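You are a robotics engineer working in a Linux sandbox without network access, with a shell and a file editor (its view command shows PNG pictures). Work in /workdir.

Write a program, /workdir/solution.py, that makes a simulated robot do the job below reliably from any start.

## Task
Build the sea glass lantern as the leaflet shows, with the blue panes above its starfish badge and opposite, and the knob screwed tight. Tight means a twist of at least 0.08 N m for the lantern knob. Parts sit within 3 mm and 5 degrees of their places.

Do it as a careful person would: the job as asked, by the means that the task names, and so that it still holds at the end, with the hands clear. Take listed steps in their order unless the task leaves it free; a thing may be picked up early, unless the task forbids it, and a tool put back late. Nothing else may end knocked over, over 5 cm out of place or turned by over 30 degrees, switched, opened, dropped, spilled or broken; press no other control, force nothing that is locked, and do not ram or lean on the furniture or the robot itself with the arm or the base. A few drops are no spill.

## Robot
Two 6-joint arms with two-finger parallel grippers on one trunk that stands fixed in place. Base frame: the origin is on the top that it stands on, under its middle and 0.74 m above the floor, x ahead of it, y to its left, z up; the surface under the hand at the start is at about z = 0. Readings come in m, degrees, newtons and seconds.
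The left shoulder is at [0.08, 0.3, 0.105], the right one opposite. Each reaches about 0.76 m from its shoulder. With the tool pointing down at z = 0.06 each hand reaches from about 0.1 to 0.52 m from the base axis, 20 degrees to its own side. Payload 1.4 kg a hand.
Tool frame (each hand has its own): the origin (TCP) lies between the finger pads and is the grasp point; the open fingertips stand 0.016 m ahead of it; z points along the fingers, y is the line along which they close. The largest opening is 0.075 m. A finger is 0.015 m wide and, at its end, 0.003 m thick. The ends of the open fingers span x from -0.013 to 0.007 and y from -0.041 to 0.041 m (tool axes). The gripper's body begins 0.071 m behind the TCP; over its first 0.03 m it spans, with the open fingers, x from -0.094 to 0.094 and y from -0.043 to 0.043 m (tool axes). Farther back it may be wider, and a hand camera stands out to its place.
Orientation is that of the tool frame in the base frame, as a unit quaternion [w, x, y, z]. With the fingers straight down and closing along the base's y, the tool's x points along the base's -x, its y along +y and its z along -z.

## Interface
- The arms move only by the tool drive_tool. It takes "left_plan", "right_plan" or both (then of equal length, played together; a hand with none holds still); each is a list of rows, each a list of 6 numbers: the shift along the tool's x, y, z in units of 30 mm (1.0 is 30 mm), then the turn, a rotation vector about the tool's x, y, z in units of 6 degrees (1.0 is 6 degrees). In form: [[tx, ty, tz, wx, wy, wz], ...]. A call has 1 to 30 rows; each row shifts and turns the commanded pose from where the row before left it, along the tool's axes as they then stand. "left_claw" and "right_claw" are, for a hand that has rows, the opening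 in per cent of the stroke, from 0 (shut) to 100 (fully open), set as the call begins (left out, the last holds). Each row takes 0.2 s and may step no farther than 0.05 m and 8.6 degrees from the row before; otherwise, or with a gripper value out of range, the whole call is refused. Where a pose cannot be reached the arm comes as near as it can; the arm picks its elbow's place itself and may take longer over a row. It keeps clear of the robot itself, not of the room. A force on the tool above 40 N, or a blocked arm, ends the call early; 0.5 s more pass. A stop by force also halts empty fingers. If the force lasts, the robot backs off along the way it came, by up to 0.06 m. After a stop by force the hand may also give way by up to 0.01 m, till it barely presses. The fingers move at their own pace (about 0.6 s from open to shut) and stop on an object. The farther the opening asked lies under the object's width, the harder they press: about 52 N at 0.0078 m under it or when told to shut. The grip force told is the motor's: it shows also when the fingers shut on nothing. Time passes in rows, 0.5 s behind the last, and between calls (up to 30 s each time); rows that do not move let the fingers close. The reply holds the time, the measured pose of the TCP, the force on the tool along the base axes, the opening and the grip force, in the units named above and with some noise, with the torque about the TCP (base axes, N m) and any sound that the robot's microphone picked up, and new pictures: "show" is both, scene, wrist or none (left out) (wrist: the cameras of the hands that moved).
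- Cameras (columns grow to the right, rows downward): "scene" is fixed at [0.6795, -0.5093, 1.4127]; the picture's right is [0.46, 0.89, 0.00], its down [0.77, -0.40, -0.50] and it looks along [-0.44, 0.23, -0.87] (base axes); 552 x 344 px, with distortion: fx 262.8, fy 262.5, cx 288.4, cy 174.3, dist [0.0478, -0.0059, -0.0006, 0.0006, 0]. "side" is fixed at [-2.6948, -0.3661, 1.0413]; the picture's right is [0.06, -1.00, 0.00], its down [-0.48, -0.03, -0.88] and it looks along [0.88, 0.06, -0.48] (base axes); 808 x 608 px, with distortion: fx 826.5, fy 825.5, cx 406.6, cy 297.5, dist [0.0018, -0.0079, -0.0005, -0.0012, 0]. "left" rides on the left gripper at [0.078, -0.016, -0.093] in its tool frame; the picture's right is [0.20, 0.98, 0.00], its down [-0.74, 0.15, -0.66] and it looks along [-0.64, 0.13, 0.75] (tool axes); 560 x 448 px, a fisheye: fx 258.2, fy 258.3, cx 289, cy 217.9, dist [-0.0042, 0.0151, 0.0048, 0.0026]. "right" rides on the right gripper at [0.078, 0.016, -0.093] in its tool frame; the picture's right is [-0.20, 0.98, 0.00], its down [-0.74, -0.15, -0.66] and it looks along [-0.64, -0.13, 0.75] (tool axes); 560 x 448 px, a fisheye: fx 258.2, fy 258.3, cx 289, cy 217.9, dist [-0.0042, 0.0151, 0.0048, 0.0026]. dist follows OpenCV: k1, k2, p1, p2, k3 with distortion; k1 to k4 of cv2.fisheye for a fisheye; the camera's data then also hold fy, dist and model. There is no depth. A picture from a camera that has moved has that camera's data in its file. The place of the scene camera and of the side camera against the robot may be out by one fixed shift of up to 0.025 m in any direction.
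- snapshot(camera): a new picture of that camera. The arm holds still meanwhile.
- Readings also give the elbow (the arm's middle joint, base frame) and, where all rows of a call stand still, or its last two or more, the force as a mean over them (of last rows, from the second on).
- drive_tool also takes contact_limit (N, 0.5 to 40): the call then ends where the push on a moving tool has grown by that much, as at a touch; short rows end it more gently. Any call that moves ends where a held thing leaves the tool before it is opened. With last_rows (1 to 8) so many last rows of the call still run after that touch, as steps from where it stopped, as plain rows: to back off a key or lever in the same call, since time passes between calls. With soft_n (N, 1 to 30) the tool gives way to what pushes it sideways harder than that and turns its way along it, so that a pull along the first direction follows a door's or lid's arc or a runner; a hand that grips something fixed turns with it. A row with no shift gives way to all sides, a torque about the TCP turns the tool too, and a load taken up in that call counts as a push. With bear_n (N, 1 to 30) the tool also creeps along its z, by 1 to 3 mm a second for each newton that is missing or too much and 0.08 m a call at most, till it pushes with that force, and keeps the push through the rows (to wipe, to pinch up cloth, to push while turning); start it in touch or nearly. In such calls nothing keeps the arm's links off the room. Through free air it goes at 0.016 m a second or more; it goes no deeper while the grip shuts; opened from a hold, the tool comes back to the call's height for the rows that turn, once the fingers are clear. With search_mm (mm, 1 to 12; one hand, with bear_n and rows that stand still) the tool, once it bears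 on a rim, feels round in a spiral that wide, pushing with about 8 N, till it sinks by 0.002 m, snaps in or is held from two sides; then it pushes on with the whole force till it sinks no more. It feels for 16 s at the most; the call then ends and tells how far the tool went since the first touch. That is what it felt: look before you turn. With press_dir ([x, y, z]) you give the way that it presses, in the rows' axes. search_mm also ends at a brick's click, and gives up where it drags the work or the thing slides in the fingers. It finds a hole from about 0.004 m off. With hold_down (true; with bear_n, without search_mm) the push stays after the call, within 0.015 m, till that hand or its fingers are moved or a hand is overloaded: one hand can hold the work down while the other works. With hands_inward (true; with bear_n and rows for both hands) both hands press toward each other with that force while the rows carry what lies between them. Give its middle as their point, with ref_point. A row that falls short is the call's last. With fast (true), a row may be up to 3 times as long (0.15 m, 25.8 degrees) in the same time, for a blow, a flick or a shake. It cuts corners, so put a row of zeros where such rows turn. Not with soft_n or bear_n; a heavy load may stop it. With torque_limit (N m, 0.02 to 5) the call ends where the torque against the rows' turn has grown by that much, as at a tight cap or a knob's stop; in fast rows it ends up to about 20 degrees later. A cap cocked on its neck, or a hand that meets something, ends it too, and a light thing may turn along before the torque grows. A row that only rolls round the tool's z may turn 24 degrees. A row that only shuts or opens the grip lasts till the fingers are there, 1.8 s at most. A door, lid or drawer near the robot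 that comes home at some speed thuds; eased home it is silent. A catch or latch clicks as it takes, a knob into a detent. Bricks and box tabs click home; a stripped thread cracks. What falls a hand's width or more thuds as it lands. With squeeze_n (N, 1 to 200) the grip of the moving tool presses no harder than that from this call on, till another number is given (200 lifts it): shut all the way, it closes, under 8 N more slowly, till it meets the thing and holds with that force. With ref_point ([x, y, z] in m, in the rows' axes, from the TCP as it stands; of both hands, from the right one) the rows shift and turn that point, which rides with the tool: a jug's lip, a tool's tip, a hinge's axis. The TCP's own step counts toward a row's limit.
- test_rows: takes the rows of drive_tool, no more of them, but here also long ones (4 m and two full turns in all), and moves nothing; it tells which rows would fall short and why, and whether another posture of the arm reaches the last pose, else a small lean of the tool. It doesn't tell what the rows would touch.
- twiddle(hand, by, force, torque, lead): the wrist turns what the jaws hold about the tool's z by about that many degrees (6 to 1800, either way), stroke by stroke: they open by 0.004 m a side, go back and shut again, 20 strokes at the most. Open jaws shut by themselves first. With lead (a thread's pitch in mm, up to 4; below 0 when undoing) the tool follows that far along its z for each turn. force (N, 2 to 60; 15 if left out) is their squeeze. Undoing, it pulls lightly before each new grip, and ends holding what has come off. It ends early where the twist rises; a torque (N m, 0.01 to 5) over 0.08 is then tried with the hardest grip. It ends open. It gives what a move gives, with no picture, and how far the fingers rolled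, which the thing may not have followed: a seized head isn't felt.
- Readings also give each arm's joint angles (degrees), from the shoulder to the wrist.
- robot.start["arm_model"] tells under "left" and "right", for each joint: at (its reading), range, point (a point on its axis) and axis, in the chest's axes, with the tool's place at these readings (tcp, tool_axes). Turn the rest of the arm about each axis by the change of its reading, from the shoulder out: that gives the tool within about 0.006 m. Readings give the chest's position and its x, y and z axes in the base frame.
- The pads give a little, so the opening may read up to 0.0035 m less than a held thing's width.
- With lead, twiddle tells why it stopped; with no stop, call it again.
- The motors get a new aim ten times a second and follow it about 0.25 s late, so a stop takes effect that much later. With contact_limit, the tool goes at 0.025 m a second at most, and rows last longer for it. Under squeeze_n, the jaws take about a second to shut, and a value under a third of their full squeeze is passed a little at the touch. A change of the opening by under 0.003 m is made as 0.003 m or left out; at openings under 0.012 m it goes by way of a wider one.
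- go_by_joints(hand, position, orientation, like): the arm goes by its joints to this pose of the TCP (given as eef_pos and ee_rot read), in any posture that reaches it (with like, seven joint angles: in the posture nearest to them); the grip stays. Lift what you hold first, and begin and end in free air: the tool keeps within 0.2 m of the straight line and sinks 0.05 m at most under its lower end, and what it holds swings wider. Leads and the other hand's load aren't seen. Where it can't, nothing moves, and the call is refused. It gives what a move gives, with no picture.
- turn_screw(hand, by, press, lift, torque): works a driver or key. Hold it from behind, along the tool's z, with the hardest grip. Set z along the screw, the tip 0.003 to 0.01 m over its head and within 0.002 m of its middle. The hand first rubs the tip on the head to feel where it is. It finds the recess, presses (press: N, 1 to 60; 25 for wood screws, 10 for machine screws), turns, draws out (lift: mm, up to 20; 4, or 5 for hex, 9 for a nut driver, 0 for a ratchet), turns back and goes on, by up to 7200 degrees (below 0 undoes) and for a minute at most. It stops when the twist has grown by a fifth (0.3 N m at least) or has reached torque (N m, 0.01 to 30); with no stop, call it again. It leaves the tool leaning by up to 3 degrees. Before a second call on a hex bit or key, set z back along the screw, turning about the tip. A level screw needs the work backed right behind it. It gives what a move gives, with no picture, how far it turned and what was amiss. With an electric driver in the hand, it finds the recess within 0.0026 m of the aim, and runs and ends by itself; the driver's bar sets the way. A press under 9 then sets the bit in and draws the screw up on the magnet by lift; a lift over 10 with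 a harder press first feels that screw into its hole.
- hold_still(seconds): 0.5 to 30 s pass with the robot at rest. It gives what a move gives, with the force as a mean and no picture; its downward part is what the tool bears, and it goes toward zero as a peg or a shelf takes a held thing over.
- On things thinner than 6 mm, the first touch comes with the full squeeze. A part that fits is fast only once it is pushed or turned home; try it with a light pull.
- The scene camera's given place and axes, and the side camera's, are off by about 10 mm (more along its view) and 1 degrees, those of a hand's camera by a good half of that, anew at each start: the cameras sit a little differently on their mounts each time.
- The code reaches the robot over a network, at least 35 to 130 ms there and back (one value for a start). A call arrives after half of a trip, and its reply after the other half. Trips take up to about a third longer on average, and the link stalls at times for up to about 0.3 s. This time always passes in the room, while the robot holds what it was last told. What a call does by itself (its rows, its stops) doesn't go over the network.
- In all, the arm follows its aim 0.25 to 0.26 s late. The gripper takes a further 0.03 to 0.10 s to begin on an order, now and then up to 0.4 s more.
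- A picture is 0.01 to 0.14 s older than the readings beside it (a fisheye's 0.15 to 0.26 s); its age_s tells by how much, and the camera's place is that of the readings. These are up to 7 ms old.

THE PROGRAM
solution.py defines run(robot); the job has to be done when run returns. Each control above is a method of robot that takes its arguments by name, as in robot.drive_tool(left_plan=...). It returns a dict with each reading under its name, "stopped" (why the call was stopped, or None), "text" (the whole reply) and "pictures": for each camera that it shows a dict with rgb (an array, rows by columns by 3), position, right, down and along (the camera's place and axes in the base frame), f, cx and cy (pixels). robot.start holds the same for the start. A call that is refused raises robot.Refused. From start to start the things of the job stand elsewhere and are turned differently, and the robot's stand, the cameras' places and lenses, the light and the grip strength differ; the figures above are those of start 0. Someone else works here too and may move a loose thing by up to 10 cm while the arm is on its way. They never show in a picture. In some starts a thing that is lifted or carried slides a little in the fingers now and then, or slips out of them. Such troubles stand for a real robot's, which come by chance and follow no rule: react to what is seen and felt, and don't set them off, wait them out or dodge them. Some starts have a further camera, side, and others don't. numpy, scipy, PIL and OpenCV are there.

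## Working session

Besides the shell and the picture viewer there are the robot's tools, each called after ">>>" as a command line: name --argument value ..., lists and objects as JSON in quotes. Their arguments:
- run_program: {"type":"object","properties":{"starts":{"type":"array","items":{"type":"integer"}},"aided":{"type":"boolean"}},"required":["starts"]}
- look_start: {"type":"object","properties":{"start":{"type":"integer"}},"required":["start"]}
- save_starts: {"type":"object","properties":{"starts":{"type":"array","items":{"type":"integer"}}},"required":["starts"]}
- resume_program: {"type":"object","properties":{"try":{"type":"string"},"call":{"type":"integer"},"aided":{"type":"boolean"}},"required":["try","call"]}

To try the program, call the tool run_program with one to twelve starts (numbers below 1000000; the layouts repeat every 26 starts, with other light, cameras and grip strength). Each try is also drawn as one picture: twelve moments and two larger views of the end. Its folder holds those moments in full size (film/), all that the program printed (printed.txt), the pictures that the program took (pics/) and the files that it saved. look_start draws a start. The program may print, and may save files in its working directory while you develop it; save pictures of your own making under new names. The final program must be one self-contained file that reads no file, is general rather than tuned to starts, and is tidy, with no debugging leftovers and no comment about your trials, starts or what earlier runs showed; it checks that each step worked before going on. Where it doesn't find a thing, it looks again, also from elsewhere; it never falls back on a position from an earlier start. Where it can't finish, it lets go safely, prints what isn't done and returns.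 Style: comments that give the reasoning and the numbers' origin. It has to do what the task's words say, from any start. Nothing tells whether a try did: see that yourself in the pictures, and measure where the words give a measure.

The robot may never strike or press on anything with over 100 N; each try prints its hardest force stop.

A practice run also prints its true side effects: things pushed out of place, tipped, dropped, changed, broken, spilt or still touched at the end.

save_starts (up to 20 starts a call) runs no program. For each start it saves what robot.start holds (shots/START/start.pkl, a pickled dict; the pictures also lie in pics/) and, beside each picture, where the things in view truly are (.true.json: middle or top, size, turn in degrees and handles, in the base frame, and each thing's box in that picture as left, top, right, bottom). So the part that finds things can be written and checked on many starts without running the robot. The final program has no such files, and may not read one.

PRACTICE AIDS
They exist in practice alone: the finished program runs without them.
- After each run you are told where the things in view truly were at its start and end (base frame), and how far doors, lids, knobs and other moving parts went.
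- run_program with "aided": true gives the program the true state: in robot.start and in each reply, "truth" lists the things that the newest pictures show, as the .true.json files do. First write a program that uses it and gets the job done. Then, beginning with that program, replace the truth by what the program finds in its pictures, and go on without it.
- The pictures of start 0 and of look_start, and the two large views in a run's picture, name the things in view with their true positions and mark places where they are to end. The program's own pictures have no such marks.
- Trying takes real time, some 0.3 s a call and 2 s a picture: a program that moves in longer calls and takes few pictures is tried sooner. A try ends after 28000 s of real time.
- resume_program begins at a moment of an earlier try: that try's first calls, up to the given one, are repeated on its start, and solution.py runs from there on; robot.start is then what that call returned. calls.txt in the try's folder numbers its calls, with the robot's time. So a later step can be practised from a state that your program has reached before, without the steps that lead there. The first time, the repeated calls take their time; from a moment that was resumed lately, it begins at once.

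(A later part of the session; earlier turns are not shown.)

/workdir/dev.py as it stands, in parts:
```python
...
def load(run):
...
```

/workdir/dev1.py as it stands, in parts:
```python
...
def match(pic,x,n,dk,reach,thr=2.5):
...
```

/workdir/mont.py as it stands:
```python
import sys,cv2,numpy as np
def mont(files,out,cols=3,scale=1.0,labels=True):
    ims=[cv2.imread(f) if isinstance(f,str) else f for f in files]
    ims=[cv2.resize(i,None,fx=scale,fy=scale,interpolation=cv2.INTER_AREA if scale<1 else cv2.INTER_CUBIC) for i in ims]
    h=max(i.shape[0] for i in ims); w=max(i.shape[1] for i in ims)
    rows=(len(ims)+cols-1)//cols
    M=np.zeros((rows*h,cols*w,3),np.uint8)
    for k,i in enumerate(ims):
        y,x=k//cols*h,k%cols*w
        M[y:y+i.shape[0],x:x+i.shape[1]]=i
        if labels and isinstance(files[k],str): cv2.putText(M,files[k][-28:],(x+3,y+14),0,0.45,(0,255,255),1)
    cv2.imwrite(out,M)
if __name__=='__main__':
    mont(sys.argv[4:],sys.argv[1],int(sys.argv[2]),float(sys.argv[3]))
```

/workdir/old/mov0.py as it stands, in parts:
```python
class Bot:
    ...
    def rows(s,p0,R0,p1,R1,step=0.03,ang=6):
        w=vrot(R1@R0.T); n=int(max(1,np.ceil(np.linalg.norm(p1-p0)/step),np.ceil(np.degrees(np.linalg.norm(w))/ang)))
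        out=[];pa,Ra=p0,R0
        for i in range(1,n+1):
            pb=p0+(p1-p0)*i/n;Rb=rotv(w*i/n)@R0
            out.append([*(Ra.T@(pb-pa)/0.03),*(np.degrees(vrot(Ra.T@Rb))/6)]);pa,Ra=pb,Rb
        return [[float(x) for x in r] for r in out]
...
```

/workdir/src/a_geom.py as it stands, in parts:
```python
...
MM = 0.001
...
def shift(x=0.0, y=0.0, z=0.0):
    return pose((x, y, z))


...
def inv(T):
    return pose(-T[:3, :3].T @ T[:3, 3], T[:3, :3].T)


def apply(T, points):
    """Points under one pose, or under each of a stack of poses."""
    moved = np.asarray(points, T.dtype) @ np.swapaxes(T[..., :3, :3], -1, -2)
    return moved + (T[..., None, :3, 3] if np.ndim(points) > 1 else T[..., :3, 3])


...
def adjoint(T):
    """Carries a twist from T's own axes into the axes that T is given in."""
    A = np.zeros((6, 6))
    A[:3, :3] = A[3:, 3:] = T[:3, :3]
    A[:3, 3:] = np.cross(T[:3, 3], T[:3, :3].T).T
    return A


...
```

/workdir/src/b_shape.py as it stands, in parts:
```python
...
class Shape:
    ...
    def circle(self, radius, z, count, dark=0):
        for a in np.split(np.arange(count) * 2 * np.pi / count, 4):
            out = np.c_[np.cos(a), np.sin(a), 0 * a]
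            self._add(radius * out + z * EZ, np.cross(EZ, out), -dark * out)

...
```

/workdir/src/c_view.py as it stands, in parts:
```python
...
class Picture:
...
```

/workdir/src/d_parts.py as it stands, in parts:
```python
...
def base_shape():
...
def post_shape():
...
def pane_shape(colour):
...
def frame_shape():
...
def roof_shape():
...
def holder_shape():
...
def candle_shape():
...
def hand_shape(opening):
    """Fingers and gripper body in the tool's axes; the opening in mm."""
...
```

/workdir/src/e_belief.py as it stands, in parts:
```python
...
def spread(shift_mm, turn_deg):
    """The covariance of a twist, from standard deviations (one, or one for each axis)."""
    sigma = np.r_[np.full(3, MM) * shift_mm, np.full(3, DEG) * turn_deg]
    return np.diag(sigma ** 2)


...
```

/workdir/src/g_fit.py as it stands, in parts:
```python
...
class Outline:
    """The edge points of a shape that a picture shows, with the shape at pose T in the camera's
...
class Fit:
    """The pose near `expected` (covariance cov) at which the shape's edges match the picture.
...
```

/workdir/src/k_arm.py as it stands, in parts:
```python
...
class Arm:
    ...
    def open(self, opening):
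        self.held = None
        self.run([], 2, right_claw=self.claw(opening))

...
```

View /workdir/v/m.png

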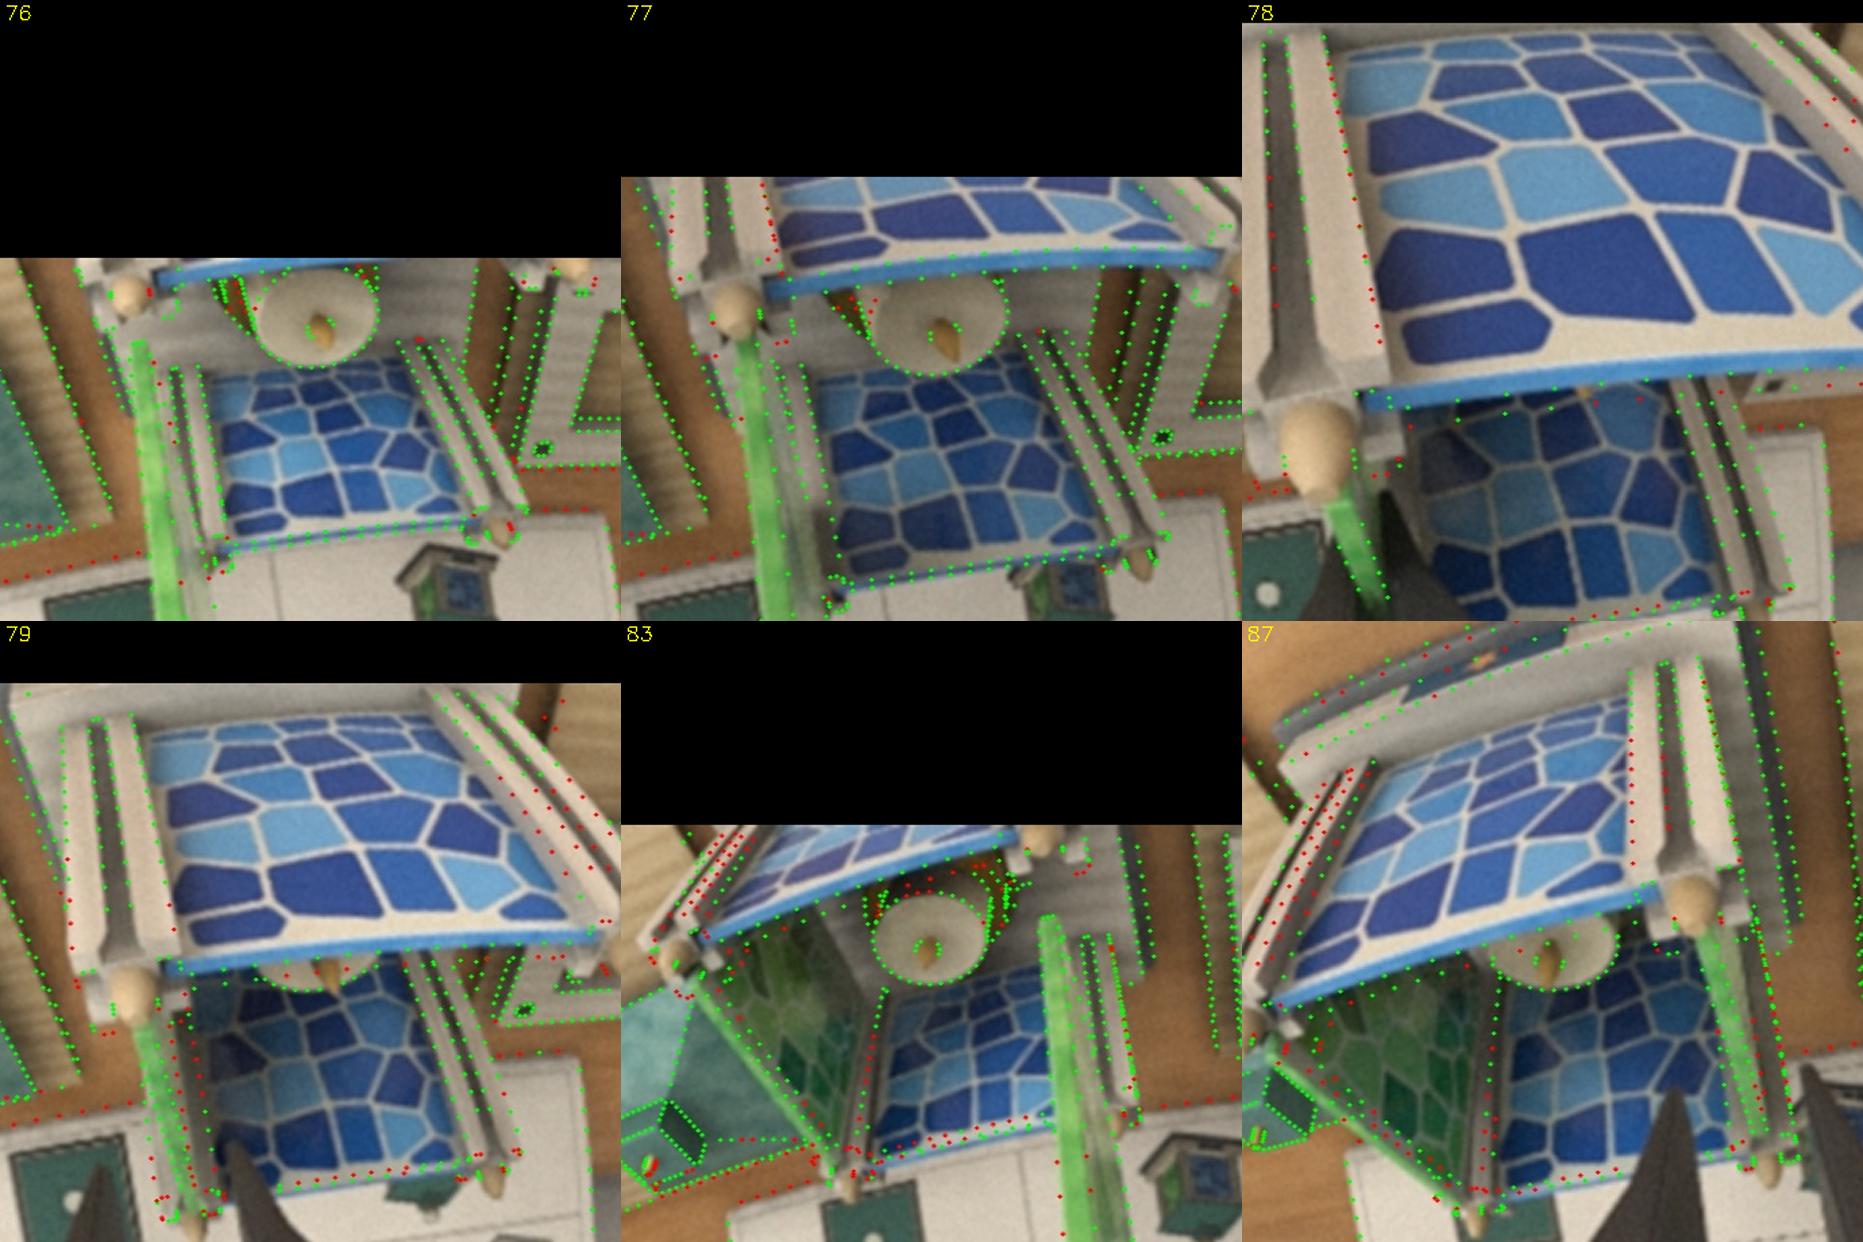

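```bash
cd /workdir && cat > zp.py <<'EOF'
"""zp.py run x0 y0 x1 y1 scale k..: raw crop + held pane's (red) and posts' (cyan) believed edges"""
from dev import *
run=sys.argv[1];x0,y0,x1,y1,S=map(int,sys.argv[2:7]);ims=[]
for k in map(int,sys.argv[7:]):
    d=pickle.load(open(f'runs/{run}/L{k:03d}.pkl','rb'));pic=Picture(d['data']);back=inv(d['camera'])
    raw=cv2.resize(pic.rgb[y0:y1,x0:x1,::-1].astype('u1'),None,fx=S,fy=S,interpolation=cv2.INTER_CUBIC);im=raw.copy()
    P=min([T for n,T in d['things'] if n.endswith('pane')],key=lambda T:np.linalg.norm((back@T)[:3,3]+(back@T)[:3,2]*.09))
    for sh,T,col in [(pane_shape('green'),P,(0,0,255))]+[(post_shape(),T,(255,255,0)) for n,T in d['things'] if n=='post']:
        o=Outline(pic,sh,back@T,[])
        for p in o.pixels: cv2.circle(im,tuple(((p-(x0,y0)+0.5)*S*16-8).astype(int)),24,col,-1,cv2.LINE_AA,4)
    ims+=[raw,im]
mont(ims,'v/m.png',len(ims),1)
EOF
python zp.py 025_start139 280 0 360 210 5 76 77
```

```text
(no output)
```

View /workdir/v/m.png

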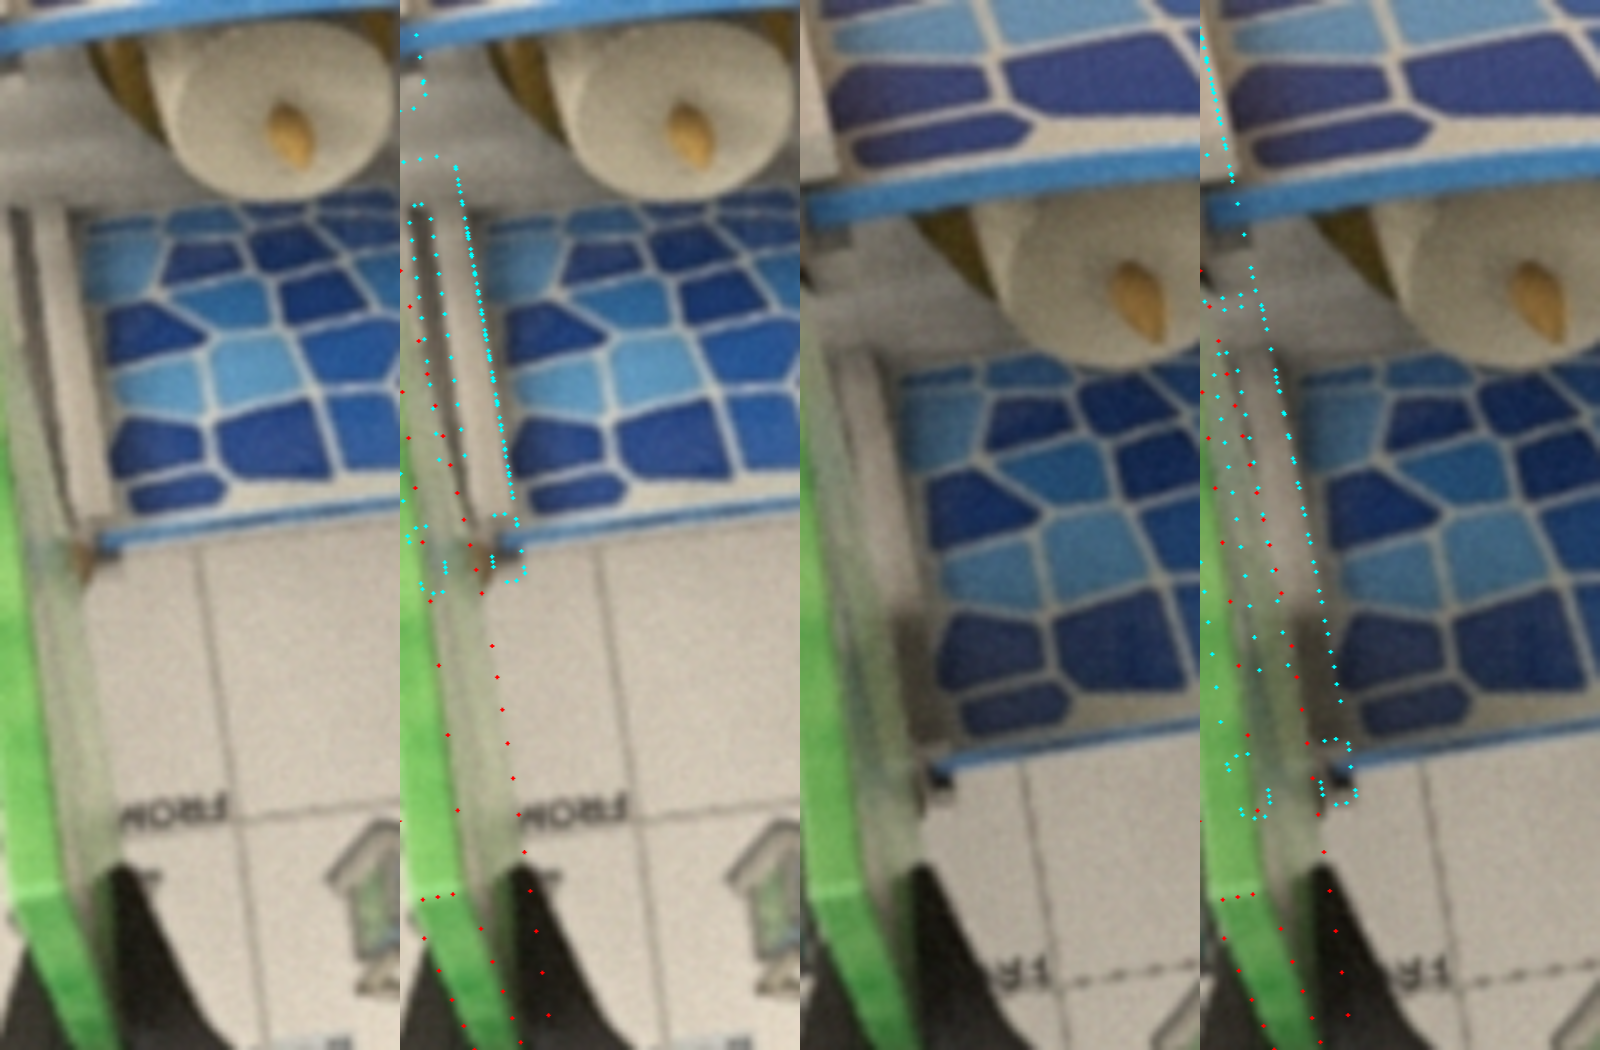

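```bash
cd /workdir && cat > t24.py <<'EOF'
import re,glob,sys
import numpy as np
for d in sorted(sum([glob.glob('runs/%03d_*'%int(a)) for a in sys.argv[2:]],[])):
    k=0;on=False;cur=None;F=0;rows=[]
    for l in open(d+'/log.txt'):
        if l.startswith('====='): on='pane' in l;k+=on;cur=None
        if not on: continue
        m=re.match(r'  #(\d+) .*F \[(.*?)\]',l)
        if m: call=m[1];F=float(m[2].split()[2])
        if l.startswith('TRIAL'): cur=dict(k=k,off=l[6:].strip(),call=call);rows.append(cur)
        m=re.match(r'ST (nudge|down) (-?\d+) \[(.*?)\] \[(.*?)\]',l)
        if m and cur is not None:
            v=np.array(m[3].split(),float);r=np.array(m[4].split(),float)
            if k>2: v[:2]=v[1::-1].copy();r[:2]=r[1::-1].copy()
            key=m[1][0]+m[2] if m[1]=='nudge' or m[2]=='70' else 'end'
            cur[key]=(v,r,F,int(m[2]))
    for c in rows:
        bad='end' not in c or c['end'][0][2]-c['end'][3]>3.5 or c['end'][2]>8
        if sys.argv[1]=='all' or bad==(sys.argv[1]=='bad'):
            s=' '.join('%s(%4.1f %4.1f %4.1f)'%(key,*c[key][0][:2],c[key][0][2]-c[key][3]) for key in('n97','n93','n89','d70','end') if key in c)
            print(d[-3:],c['k'],'#'+c['call'],s,'yaw %.1f'%c['n97'][1][2] if 'n97' in c else '','F%d'%c['end'][2] if 'end' in c else '',c['off'] if c['off'].strip('[]0. ') else '')
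EOF
echo "(along, across, dz)"; python t24.py bad 24 25; echo; python t24.py good 25 | cut -c1-130
```

```text
(along, across, dz)
104 2 #163 n97( 0.5  0.6  0.1) n93(-0.1  0.4  1.0) n89( 0.1 -1.5 -1.0) d70( 0.3  0.3  0.0) end( 4.7  0.7  4.3) yaw -0.2 F10 
110 3 #182 n97( 9.1  2.7  6.2) yaw 0.3  
110 3 #189 n97(-0.8 -0.5  0.0) n93(-1.3 -1.0  1.0) n89(-0.7 -0.8 -0.9) d70(-2.2 -1.9 -0.9) end(-0.6 -0.3  8.2) yaw -0.1 F12 
115 1 #132 n97( 0.5  0.1  0.1) n93( 1.9 -0.0  2.2) n89( 6.9  1.7  4.8) yaw -0.1  
115 1 #143 n97( 0.3 -1.2 -0.9) n93( 1.2  1.6  1.7) n89( 5.7  2.1  4.7) yaw -0.1  
115 1 #155 n97( 1.8  0.5  0.3) n93( 4.5  1.4  1.8) n89( 5.1  2.3  4.7) yaw -0.1  [1.75 0.  ]
126 1 #149 n97( 0.4  0.1  0.3) n93(-2.0 -0.8 -0.7) n89( 0.2 -0.1 -0.5) d70( 0.0 -0.5 -2.5) end(-1.1  0.3  4.2) yaw -0.1 F9 
137 3 #178 n97( 8.2  1.8  5.3) yaw 0.2  
137 3 #185 n97( 8.7  5.5  3.1) yaw -0.1  
137 3 #192 n97(-0.9  0.9  0.1) n93(-1.2  1.2  0.0) n89(-0.9  0.7 -0.2) d70(-3.7 -0.6 -1.1) end(-4.8  0.6 11.4) yaw 0.2 F17 [1.75 0.  ]
137 3 #204 n97( 4.6 -2.7  2.8) yaw 0.3  [-1.75  0.  ]
137 3 #208 n97(11.8  1.7  6.7) yaw 0.3  [0.   1.75]
137 3 #212 n97(-2.3 -0.5 -1.8) n93(-0.9  0.8  1.4) n89(-0.8 -0.0  1.0) d70(-2.2 -1.6 -1.7) end(-0.5  0.0  9.2) yaw -0.1 F12 [ 0.   -1.75]
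139 3 #180 n97(-0.1 -0.4  0.3) n93( 0.2 -1.3  0.6) n89(-0.3  0.7 -1.1) d70(-1.0 -1.3 -1.6) end( 1.9 -1.3  7.3) yaw 0.1 F13 
140 3 #180 n97(-0.4  0.8 -0.5) n93(-0.6 -1.3  0.4) n89( 0.4  1.9  0.4) d70(-0.7 -1.3 -0.5) end( 2.7 -1.1  7.1) yaw 0.1 F13 
140 4 #202 n97(-0.3  0.2 -0.4) n93( 1.9  0.3  0.3) n89(-0.6 -0.0  0.4) d70(-0.3 -0.8 -0.6) end(-0.6 -0.5  7.5) yaw 0.3 F14 
141 2 #172 n97( 0.2 -1.1 -0.4) n93(-0.0 -0.8  1.0) n89(-0.8  1.0 -1.1) d70(-0.6 -1.0 -1.2) end(-0.7  0.4  3.8) yaw -0.1 F8 
143 4 #238 n97(-1.1 -0.4 -0.5) n93(-1.0  0.5 -0.5) n89(-0.8 -0.7  0.5) d70(-0.8 -1.2 -1.4) end(-1.0 -0.4  6.8) yaw -0.1 F16 
146 1 #158 n97(-0.2  2.1  2.6) yaw -0.1  

137 1 #131 n97( 0.2  0.3 -1.4) n93( 0.0 -0.5  0.7) n89( 0.0  0.2 -0.7) d70( 0.7  1.8 -2.0) end( 0.1  0.5 -1.1) yaw -0.1 F1 
137 2 #159 n97( 0.0  0.2 -0.3) n93(-0.2 -0.6  0.3) n89( 0.3  0.5  0.3) d70(-0.1  1.1 -0.5) end( 3.3  0.2  1.5) yaw -0.3 F8 
137 4 #230 n97(-0.3 -0.6 -0.9) n93(-0.2 -0.6  0.0) n89(-0.1  0.2  0.6) d70(-0.4 -0.2 -1.4) end( 0.0  0.5  0.0) yaw -0.2 F1 
138 1 #157 n97( 0.6  0.6  0.4) n93(-0.1  1.8  1.1) n89(-0.1  1.1 -0.5) d70( 0.7  1.0 -1.4) end(-0.4  0.5  0.0) yaw -0.3 F1 
138 2 #183 n97( 0.5  0.0 -0.2) n93(-0.2  0.2  0.4) n89( 0.2 -0.7 -0.8) d70(-0.1  0.5 -1.7) end( 0.4 -0.0  0.2) yaw -0.4 F1 
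138 3 #208 n97( 0.5  0.5  0.8) n93(-0.5 -0.8 -0.8) n89( 0.0  0.7  0.0) d70(-0.7 -1.3 -1.0) end( 1.1 -0.5  1.3) yaw 0.0 F1 
138 4 #228 n97( 0.5  1.0  1.0) n93(-1.7 -0.2 -1.0) n89(-0.7 -0.0  0.3) d70(-1.2 -0.3 -0.5) end( 0.2 -0.1  0.3) yaw -0.3 F1 
139 1 #134 n97(-0.1  0.3  0.2) n93(-0.2 -1.3 -0.8) n89(-0.3  1.7  1.1) d70( 0.3 -0.5 -2.4) end( 0.3  0.5 -1.0) yaw 0.0 F0 
139 2 #160 n97( 0.2  0.1  0.4) n93(-0.9 -0.2 -0.1) n89(-0.1 -0.1  0.6) d70( 0.1 -0.7  0.5) end( 0.2 -0.2  2.1) yaw 0.1 F5 
139 4 #201 n97( 0.6 -0.5 -0.5) n93( 0.5  0.1  1.3) n89(-0.4  0.4 -0.7) d70(-1.9  0.0 -1.1) end(-0.4  0.3  0.6) yaw 0.3 F1 
140 1 #131 n97( 0.6 -0.6 -0.4) n93(-0.6  1.5  0.5) n89( 0.6 -1.6 -0.1) d70( 0.9  1.1 -1.8) end( 1.0  0.5  0.7) yaw -0.5 F1 
140 2 #157 n97(-1.1 -0.9 -0.9) n93(-0.6  0.5 -0.7) n89(-0.4  1.0  0.5) d70( 0.2  0.3 -0.1) end( 1.0  0.5  0.8) yaw 0.1 F0 
141 1 #150 n97(-0.3  0.2 -0.3) n93(-0.2  0.2 -0.8) n89(-0.4  0.5  0.3) d70( 0.6  0.1 -1.4) end( 0.5 -0.3 -0.7) yaw -0.0 F0 
141 3 #195 n97(-1.6 -0.7 -1.4) n93( 0.8  0.1  1.3) n89(-0.5  0.9  0.2) d70(-1.0 -0.9 -3.4) end( 1.3  0.4  0.2) yaw 0.1 F3 
141 4 #215 n97( 0.7 -0.7 -1.3) n93( 0.3  0.5  0.4) n89(-0.8 -0.7 -0.2) d70(-0.7  0.3 -0.7) end( 0.3  0.6  1.6) yaw 0.3 F1 
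142 1 #146 n97( 0.5 -1.1 -0.7) n93(-0.6  1.2  1.8) n89( 0.0 -1.3 -0.1) d70( 0.7 -0.4 -3.0) end(-0.4 -0.4 -1.4) yaw -0.3 F1 
142 2 #173 n97(-0.4 -0.3  0.5) n93( 0.1  0.8 -0.4) n89( 0.4  0.5  0.8) d70( 0.6 -1.2 -1.6) end(-0.2 -0.6  1.7) yaw -0.1 F1 
142 3 #194 n97(-0.5 -0.3 -0.8) n93( 1.3  1.5  0.1) n89(-0.6 -0.6 -0.4) d70(-0.4 -0.1 -2.4) end( 0.1  0.1  0.2) yaw 0.1 F2 
142 4 #212 n97( 0.5 -0.5 -0.1) n93(-0.6  0.3 -0.2) n89(-0.2 -0.5  0.2) d70(-0.6  0.6 -0.8) end( 0.2  0.2  0.5) yaw 0.2 F1 
143 1 #166 n97(-0.2  0.2  0.7) n93(-0.1 -1.8 -0.4) n89( 1.3  0.5  0.0) d70( 1.2  1.4 -2.2) end( 0.4  0.8 -0.7) yaw 0.3 F0 
143 2 #190 n97(-0.2  0.1  0.5) n93(-0.9 -1.7 -0.3) n89( 0.4 -0.5 -0.9) d70( 0.6  0.7 -1.0) end(-0.0  0.7 -0.3) yaw -0.3 F1 
143 3 #214 n97(-0.1 -0.2 -0.3) n93(-0.8 -1.9  0.3) n89( 0.2 -0.3 -0.9) d70( 0.2 -0.1 -2.5) end( 1.1 -0.4  1.0) yaw 0.2 F1 
143 4 #272 n97( 0.2 -0.6  0.4) n93(-1.9 -0.2 -0.2) n89( 0.0  0.7  1.3) d70( 0.4  0.5 -1.9) end( 0.1  0.3  0.2) yaw -0.4 F1 
144 1 #159 n97( 0.5 -0.6  1.0) n93( 0.8 -0.5 -1.0) n89( 0.4  1.1  1.1) d70( 1.1 -0.2 -2.8) end( 1.1 -0.5 -1.3) yaw -0.1 F0 
144 2 #185 n97( 0.7  3.3  1.9) n93(-0.9 -1.5 -1.3) n89( 0.2  1.6  1.2) d70(-0.2 -0.2 -1.5) end( 0.6  0.5  0.7) yaw -0.2 F5 
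144 3 #210 n97( 0.4 -0.4  1.1) n93( 0.2  1.9  0.5) n89( 0.3 -0.8  1.5) d70( 0.7 -0.4 -1.1) end( 0.4  0.1  1.3) yaw 0.1 F1 
144 4 #233 n97( 0.5 -0.0 -0.6) n93(-0.3  0.2 -0.3) n89(-0.9  0.4 -1.0) d70( 0.2 -0.0  0.1) end( 1.1  0.3  1.7) yaw -0.1 F1 
146 1 #166 n97( 0.1 -0.3 -0.7) n93(-0.5 -0.1  1.3) n89( 0.5  1.1 -0.8) d70( 0.2 -0.2 -1.6) end( 0.2 -0.4  1.0) yaw 0.1 F1 
146 2 #192 n97( 0.2  0.2  0.6) n93(-0.7  0.8  1.3) n89( 0.6 -1.6  0.3) d70( 0.3 -0.7  0.6) end( 0.6 -0.6  1.1) yaw -0.0 F1 
146 3 #218 n97(-0.7  0.2 -0.1) n93(-0.1 -0.4 -0.1) n89(-0.1  0.5 -0.2) d70( 0.0  0.7 -1.6) end( 0.5  0.2  0.1) yaw -0.0 F3 
146 4 #236 n97(-0.7 -0.0 -1.0) n93(-0.5 -0.3  0.7) n89( 0.7 -0.0  0.3) d70(-0.2  0.3 -0.4) end( 0.3  0.4  1.0) yaw 0.2 F1 
148 1 #161 n97(-0.1  0.7  0.3) n93(-1.0 -0.8 -0.2) n89( 0.2  0.7 -0.7) d70( 0.5 -1.2 -2.3) end(-0.3 -0.7 -1.4) yaw -0.1 F0 
148 2 #187 n97( 0.7 -0.4 -0.2) n93(-0.8  0.7  0.2) n89( 0.5  0.4 -0.7) d70(-0.3 -0.5 -1.4) end( 0.2 -0.2  1.0) yaw -0.5 F1 
148 3 #211 n97( 0.3  0.4  0.6) n93(-0.4  0.2  0.5) n89( 0.1 -1.0 -1.1) d70( 0.3  0.7 -1.6) end( 1.2  0.2  0.2) yaw 0.4 F1 
148 4 #233 n97( 0.1 -1.0 -0.8) n93(-1.1  0.2  0.2) n89( 0.1 -0.6  0.6) d70( 0.7  0.4 -1.4) end( 0.3  0.0 -0.1) yaw 0.3 F1 
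155 1 #159 n97(-0.0  0.2  0.0) n93( 0.2  0.6  1.0) n89( 0.1 -0.4  0.5) d70( 0.3 -0.5 -2.6) end( 0.3 -0.5 -0.8) yaw -0.1 F1 
155 2 #186 n97(-0.2 -0.6 -1.0) n93( 0.4  0.6  1.1) n89(-0.3  0.7  0.5) d70( 0.0 -0.4 -1.5) end(-0.0  0.3  0.6) yaw -0.1 F1 
155 3 #211 n97( 0.1  0.5 -1.0) n93( 0.3 -0.4  0.2) n89(-1.0 -0.5 -0.5) d70( 0.6 -0.4 -1.6) end( 0.9 -0.2  0.1) yaw -0.1 F2 
155 4 #231 n97(-0.5  0.2 -0.8) n93( 0.0 -0.1  0.1) n89(-0.2 -0.9  1.6) d70( 0.9 -0.0 -0.2) end( 0.3  0.1  1.4) yaw -0.1 F1 
```

```bash
cd /workdir && python -c "
import json,glob
f=glob.glob('shots/0/pics/*right*.true.json')[0]
print(json.load(open(f))['things'][:2])"; cat > t25.py <<'EOF'
"""t25.py run a b: believed tops of posts (mm off nominal, base axes) per look, and the held pane"""
from dev import *
run,a,b=sys.argv[1],int(sys.argv[2]),int(sys.argv[3])
for k in range(a,b+1):
    d=pickle.load(open(f'runs/{run}/L{k:03d}.pkl','rb'));B=inv(dict(d['things'])['base']);s=''
    P=sorted([B@T for n,T in d['things'] if n=='post'],key=lambda T:(T[1,3]>0,T[0,3]>0))
    for T in P:
        top=apply(T,[0,0,.112])/MM;s+=' (%4.1f %4.1f)'%tuple(top[:2]-48*np.sign(top[:2]))
    print(k,d['call'],s)
EOF
python t25.py 025_start139 62 84; grep -n 'green\|in hand\|ST arrive' runs/025_start137/log.txt | sed -n 17,26p | cut -c1-150
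```

```text
[{'name': 'lantern post', 'centre': [0.587, -0.454, 0.069], 'size': [0.018, 0.018, 0.122], 'yaw': -45.0, 'tilt': 0, 'foot_top_z': [0.008, 0.131]}, {'name': 'lantern post', 'centre': [0.626, -0.414, 0.069], 'size': [0.018, 0.018, 0.122], 'yaw': -45.0, 'tilt': 0, 'foot_top_z': [0.008, 0.131], 'box': [244, 294, 251, 314]}]
62 149  ( 0.2  0.0) (-0.1  0.0) (-0.1  0.2) ( 0.0 -0.1)
63 151  ( 0.2 -0.0) (-0.2  0.0) (-0.1  0.2) ( 0.0 -0.2)
64 153  ( 0.2 -0.0) (-0.2  0.0) (-0.1  0.2) ( 0.0 -0.2)
65 154  ( 0.2 -0.0) (-0.2  0.0) (-0.1  0.2) ( 0.0 -0.2)
66 157  ( 0.2 -0.0) (-0.2  0.0) (-0.1  0.2) ( 0.0 -0.2)
67 160  ( 0.2 -0.0) (-0.2  0.0) (-0.1  0.2) ( 0.0 -0.2)
68 161  ( 0.2 -0.0) (-0.2 -0.0) (-0.1  0.2) (-0.0 -0.2)
69 168  ( 0.2 -0.1) (-0.2 -0.0) (-0.1  0.2) (-0.0 -0.2)
70 169  ( 0.2 -0.1) (-0.2 -0.0) (-0.1  0.3) (-0.0 -0.2)
71 171  ( 0.1 -0.0) (-0.2 -0.0) (-0.2  0.3) (-0.0 -0.2)
72 173  ( 0.1 -0.0) (-0.2 -0.0) (-0.2  0.3) (-0.0 -0.2)
73 174  ( 0.1 -0.0) (-0.2 -0.0) (-0.2  0.3) (-0.0 -0.2)
74 178  ( 0.1 -0.0) (-0.2 -0.0) (-0.2  0.3) (-0.0 -0.2)
75 180  ( 0.1 -0.0) (-0.2 -0.0) (-0.2  0.3) (-0.0 -0.2)
76 181  ( 0.1  0.0) (-0.2 -0.0) (-0.1  0.3) (-0.0 -0.2)
77 189  ( 0.1 -0.1) (-0.3 -0.0) (-0.1  0.3) (-0.1 -0.2)
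78 190  ( 0.1 -0.0) (-0.3 -0.0) (-0.1  0.3) (-0.1 -0.2)
79 192  ( 0.1 -0.0) (-0.3 -0.0) (-0.1  0.3) (-0.1 -0.2)
80 194  ( 0.1 -0.0) (-0.3 -0.0) (-0.1  0.3) (-0.1 -0.2)
81 195  ( 0.1 -0.0) (-0.3 -0.0) (-0.1  0.3) (-0.1 -0.2)
82 199  ( 0.1 -0.0) (-0.3 -0.0) (-0.1  0.3) (-0.1 -0.2)
83 201  ( 0.0 -0.0) (-0.3 -0.1) (-0.1  0.4) (-0.1 -0.2)
84 202  ( 0.0 -0.0) (-0.3 -0.1) (-0.1  0.4) (-0.0 -0.2)
443:===== green pane
444:choose green pane cost 2.0 tilt 30 height 87 goal 1 [ 0.   -0.    1.    0.43 -0.23  0.03]
456:in hand [-4.17  0.25  2.16  0.19  1.55  0.06] opening 0.0034
460:ST arrive [  1.3  -3.4 118.6] [ 2.2 -2.5 -0.1] sd [0.6 0.3 1.2]
565:===== green pane
566:choose green pane cost 1.1 tilt 25 height 87 goal 1 [ 0.   -0.    1.    0.36 -0.16  0.03]
577:in hand [-1.1   0.27  1.52  0.19  0.73  0.1 ] opening 0.0034
581:ST arrive [ -0.4  -1.5 125.2] [ 4.6 -1.9  0.3] sd [0.4 0.2 0.7]
621:in hand [-0.58  0.11 -0.14  0.16  0.04 -0.16] opening 0.023
625:ST arrive [-0.5 -2.4 29.9] [ 3.1 -0.7  0.1] sd [0.2 0.2 0.3]
```

```bash
cd /workdir && cat > t25.py <<'EOF'
"""t25.py run a b: freely fitted tops of posts (mm off nominal, base axes) per look"""
from dev import *
run,a,b=sys.argv[1],int(sys.argv[2]),int(sys.argv[3])
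SH={'base':base_shape(),'post':post_shape(),'pane':pane_shape('green'),'holder':holder_shape(),'candle':candle_shape(),'frame':frame_shape(),'roof':roof_shape()}
for k in range(a,b+1):
    d=pickle.load(open(f'runs/{run}/L{k:03d}.pkl','rb'));Bw=dict(d['things'])['base'];B=inv(Bw);s='';pic=Picture(d['data']);back=inv(d['camera'])
    P=sorted([T for n,T in d['things'] if n=='post'],key=lambda T:((B@T)[1,3]>0,(B@T)[0,3]>0))
    for T in P:
        others=[(SH[n.split()[-1]],back@U) for n,U in d['things'] if n.split()[-1] in SH and U is not T]+[(hand_shape(round(d['opening']/MM,1)),inv(d['mount']))]
        A=adjoint(shift(z=.009));f=Fit(pic,SH['post'],back@T,A@spread(np.array([.3,.3,.3]),np.array([1.5,1.5,.7]))@A.T,others)
        if f.seen<8: s+=' '*26;continue
        C=np.linalg.inv(f.info+np.linalg.inv(A@spread(np.array([.3,.3,.3]),np.array([1.5,1.5,.7]))@A.T))
        W=B@d['camera']@f.pose;J=W[:3,:3]@adjoint(shift(z=-.112))[:3];sd=np.sqrt(np.diag(J@C@J.T))/MM
        top=apply(W,[0,0,.112])/MM;s+=' (%4.1f %4.1f ±%.1f %.1f m%.1f)'%(*(top[:2]-48*np.sign(top[:2])),*sd[:2],f.match)
    if s.strip(): print(k,d['call'],s)
EOF
echo "posts: near-left(-,-) near-right(+,-) far-left(-,+) far-right(+,+)"; python t25.py 025_start139 58 87; grep -n -A1 'TRIAL' runs/025_start137/log.txt | grep -A3 '#179' | head -3;  sed -n 455,475p runs/025_start137/log.txt | cut -c1-150
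```

```text
posts: near-left(-,-) near-right(+,-) far-left(-,+) far-right(+,+)
58 135  ( 0.1  0.1 ±0.2 0.3 m0.9) ( 0.2 -0.2 ±0.6 0.3 m0.9)                           ( 0.2 -0.1 ±0.7 0.2 m1.0)
59 144  (-0.1  0.0 ±0.4 0.5 m1.0) (-0.0 -0.2 ±0.8 0.5 m0.9) (-0.6  0.2 ±0.4 0.1 m0.9) (-0.9 -0.4 ±1.0 0.2 m0.8)
60 145  ( 0.6 -1.0 ±0.7 1.0 m0.9) ( 1.4 -0.8 ±1.8 1.1 m0.9) (-2.3  0.6 ±0.9 0.1 m0.9)                          
61 147  ( 0.3 -0.4 ±0.5 0.5 m0.9) ( 0.7 -0.4 ±1.0 0.6 m0.8) (-0.3  0.3 ±0.5 0.1 m0.9) ( 2.9 -0.1 ±1.1 0.2 m0.8)
62 149  ( 0.3  0.1 ±0.1 0.2 m1.0) ( 0.1  0.3 ±0.3 0.2 m0.9) (-0.0 -0.0 ±0.1 0.4 m0.9) (-0.4 -0.7 ±0.3 0.4 m0.9)
63 151  ( 0.3 -0.3 ±0.4 0.2 m0.9) (-0.3  0.2 ±0.2 0.2 m0.9) (-0.2  0.2 ±0.4 0.4 m0.9) (-0.0 -0.3 ±0.2 0.4 m0.8)
67 160                            ( 0.2 -0.0 ±0.6 0.2 m1.0)                           (-0.2 -0.3 ±0.5 0.3 m0.8)
68 161                            ( 0.1 -0.0 ±0.6 0.2 m1.0)                           (-0.3 -0.5 ±0.5 0.3 m0.8)
69 168  ( 0.1 -0.1 ±0.3 0.1 m0.9) ( 0.3 -0.5 ±0.7 0.2 m0.8) (-0.2  0.4 ±0.3 0.3 m0.8) (-0.5 -0.2 ±0.6 0.3 m0.8)
70 169  (-2.5 -0.1 ±0.6 0.1 m0.9)                           (-0.1  0.3 ±0.6 0.7 m1.0) ( 0.2  0.2 ±1.6 0.8 m0.9)
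71 171  (-0.2  0.2 ±0.4 0.1 m0.9) (-0.1 -0.1 ±0.9 0.2 m0.8) (-0.6 -0.1 ±0.4 0.4 m0.9) (-0.8 -0.5 ±0.9 0.4 m0.8)
75 180  (-5.1  1.4 ±0.3 0.4 m0.7) (-0.1  0.6 ±0.2 0.3 m0.8) (-0.1  0.2 ±0.2 0.4 m0.8) ( 0.1 -0.3 ±0.2 0.5 m0.8)
76 181  ( 1.4  0.4 ±0.3 0.3 m0.8) (-0.2  0.4 ±0.1 0.3 m0.8) ( 0.1  0.0 ±0.2 0.4 m0.9) (-0.2 -0.1 ±0.2 0.5 m0.9)
77 189  (-0.0 -0.6 ±0.3 0.2 m0.8) (-0.9 -1.9 ±0.1 0.2 m0.8) ( 0.0  0.4 ±0.3 0.5 m0.9) (-0.2  0.7 ±0.2 0.6 m0.9)
78 190  (-0.5 -3.8 ±0.5 0.3 m0.9) (-0.8 -4.6 ±0.1 0.3 m0.9) (-0.2  1.9 ±0.5 1.0 m0.8)                          
79 192  (-0.7 -3.3 ±0.3 0.3 m0.9) (-0.6 -4.4 ±0.1 0.3 m0.9) (-1.2  3.7 ±0.4 0.8 m0.8) (-1.1  6.5 ±0.2 0.9 m0.8)
83 201  ( 0.6 -3.5 ±0.1 0.3 m1.0) ( 4.1 -2.9 ±0.3 0.2 m0.7) (-0.4  4.2 ±0.3 0.5 m0.7) (-1.7  2.6 ±0.3 0.5 m0.6)
84 202  ( 0.4 -3.4 ±0.1 0.3 m0.9) ( 0.1 -5.2 ±0.3 0.2 m0.9) (-0.3  4.2 ±0.2 0.5 m0.8) (-3.5  0.0 ±0.3 0.6 m0.5)
85 210  (-0.1 -4.2 ±0.1 0.2 m0.8) ( 0.2 -6.0 ±0.3 0.2 m0.8) (-0.1  3.4 ±0.2 0.6 m0.8) (-3.5  0.8 ±0.3 0.5 m0.6)
86 211  (-0.3 -4.3 ±0.1 0.3 m0.9) ( 0.5 -6.1 ±0.5 0.3 m0.8) (-0.4  2.3 ±0.3 2.0 m0.8) (-0.4  5.4 ±0.6 0.9 m0.8)
87 213  (-0.0 -4.2 ±0.1 0.3 m0.8) ( 0.4 -6.6 ±0.4 0.3 m0.8) (-0.3  2.9 ±0.2 0.8 m0.7) (-2.6  1.7 ±0.5 0.7 m0.5)
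462-  #179 t410 rows 6  F [-0. -0.  1.] w 3.0/33 dq [-0.1 -0.3  0.1  0.6  0.6 -0.5] 
--
477:TRIAL [0. 0.]
   L73  board 0.60 pane 0.98(4.4) pane 0.93(2.2)
in hand [-4.17  0.25  2.16  0.19  1.55  0.06] opening 0.0034
  #177 t404 rows 0 sync=1 F [ 2.  2. -1.] w 3.4/35 dq [-0.3  0.2  0.1 -0.3  0.2 -0.2] 
  #178 t409 rows 21  F [-1. -0. -1.] w 3.0/32 dq [-0.3  0.1  0.   0.8  0.3  0.1] 
   L74  base 0.96 leafl 0.90(1.5) roof 0.88 frame 0.99 board 0.74(1.4) pane 0.79(5.1) pane 1.00 board 0.90 post 1.00 post 0.93 post 0.94 candl 0.98
ST arrive [  1.3  -3.4 118.6] [ 2.2 -2.5 -0.1] sd [0.6 0.3 1.2]
TRIAL [0. 0.]
  #179 t410 rows 6  F [-0. -0.  1.] w 3.0/33 dq [-0.1 -0.3  0.1  0.6  0.6 -0.5] 
   L75  leafl 0.90(1.7) roof 0.89 frame 0.99 board 0.73(1.0) pane 0.83(1.7) pane 1.00 board 0.90 post 1.00 post 0.85 post 0.96 candl 0.98
ST hover [ -0.1   0.8 111.1] [ 3.2 -1.6  0. ] sd [0.6 0.3 1.3]
  #180 t412 rows 6  F [-4.  0. -2.] w 3.0/33 dq [-0.1  0.2 -0.6  0.  -0.1 -0.1] 
ST nudge 107 [  2.    2.7 108.4] [ 2.9 -1.4  0. ] sd [0.6 0.3 1.3]
  #181 t414 rows 5  F [3. 1. 5.] w 3.0/33 dq [-0.   0.5 -0.9 -0.  -0.2 -0. ] 
ST nudge 107 [  0.3   1.6 108.5] [ 2.9 -1.4  0.1] sd [0.7 0.4 1.3]
  #182 t416 rows 5  F [3. 0. 5.] w 3.0/32 dq [ 0.1  0.2 -0.6 -0.5 -0.2 -0.1] 
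ST nudge 107 [  0.2   2.  108.2] [ 3.2 -1.5  0.1] sd [0.7 0.4 1.4]
  #183 t417 rows 5  F [2. 0. 5.] w 3.0/32 dq [ 0.1 -0.  -0.4 -0.5 -0.1 -0. ] 
ST nudge 107 [  0.8   1.5 107.8] [ 3.4 -1.7 -0. ] sd [0.7 0.5 1.4]
  #184 t419 rows 9  F [-4. -2. 11.] w 3.0/33 dq [-0.2 -0.7 -0.9 -1.2 -1.3 -0.1] 
ST nudge 97 [  2.8   8.5 105. ] [ 4.3 -1.1  0.2] sd [0.8 0.6 1.4]
  #185 t422 rows 9  F [-3. -3. 14.] w 3.0/32 dq [-0.1 -0.8 -0.8 -1.5 -0.8 -0. ] 
```

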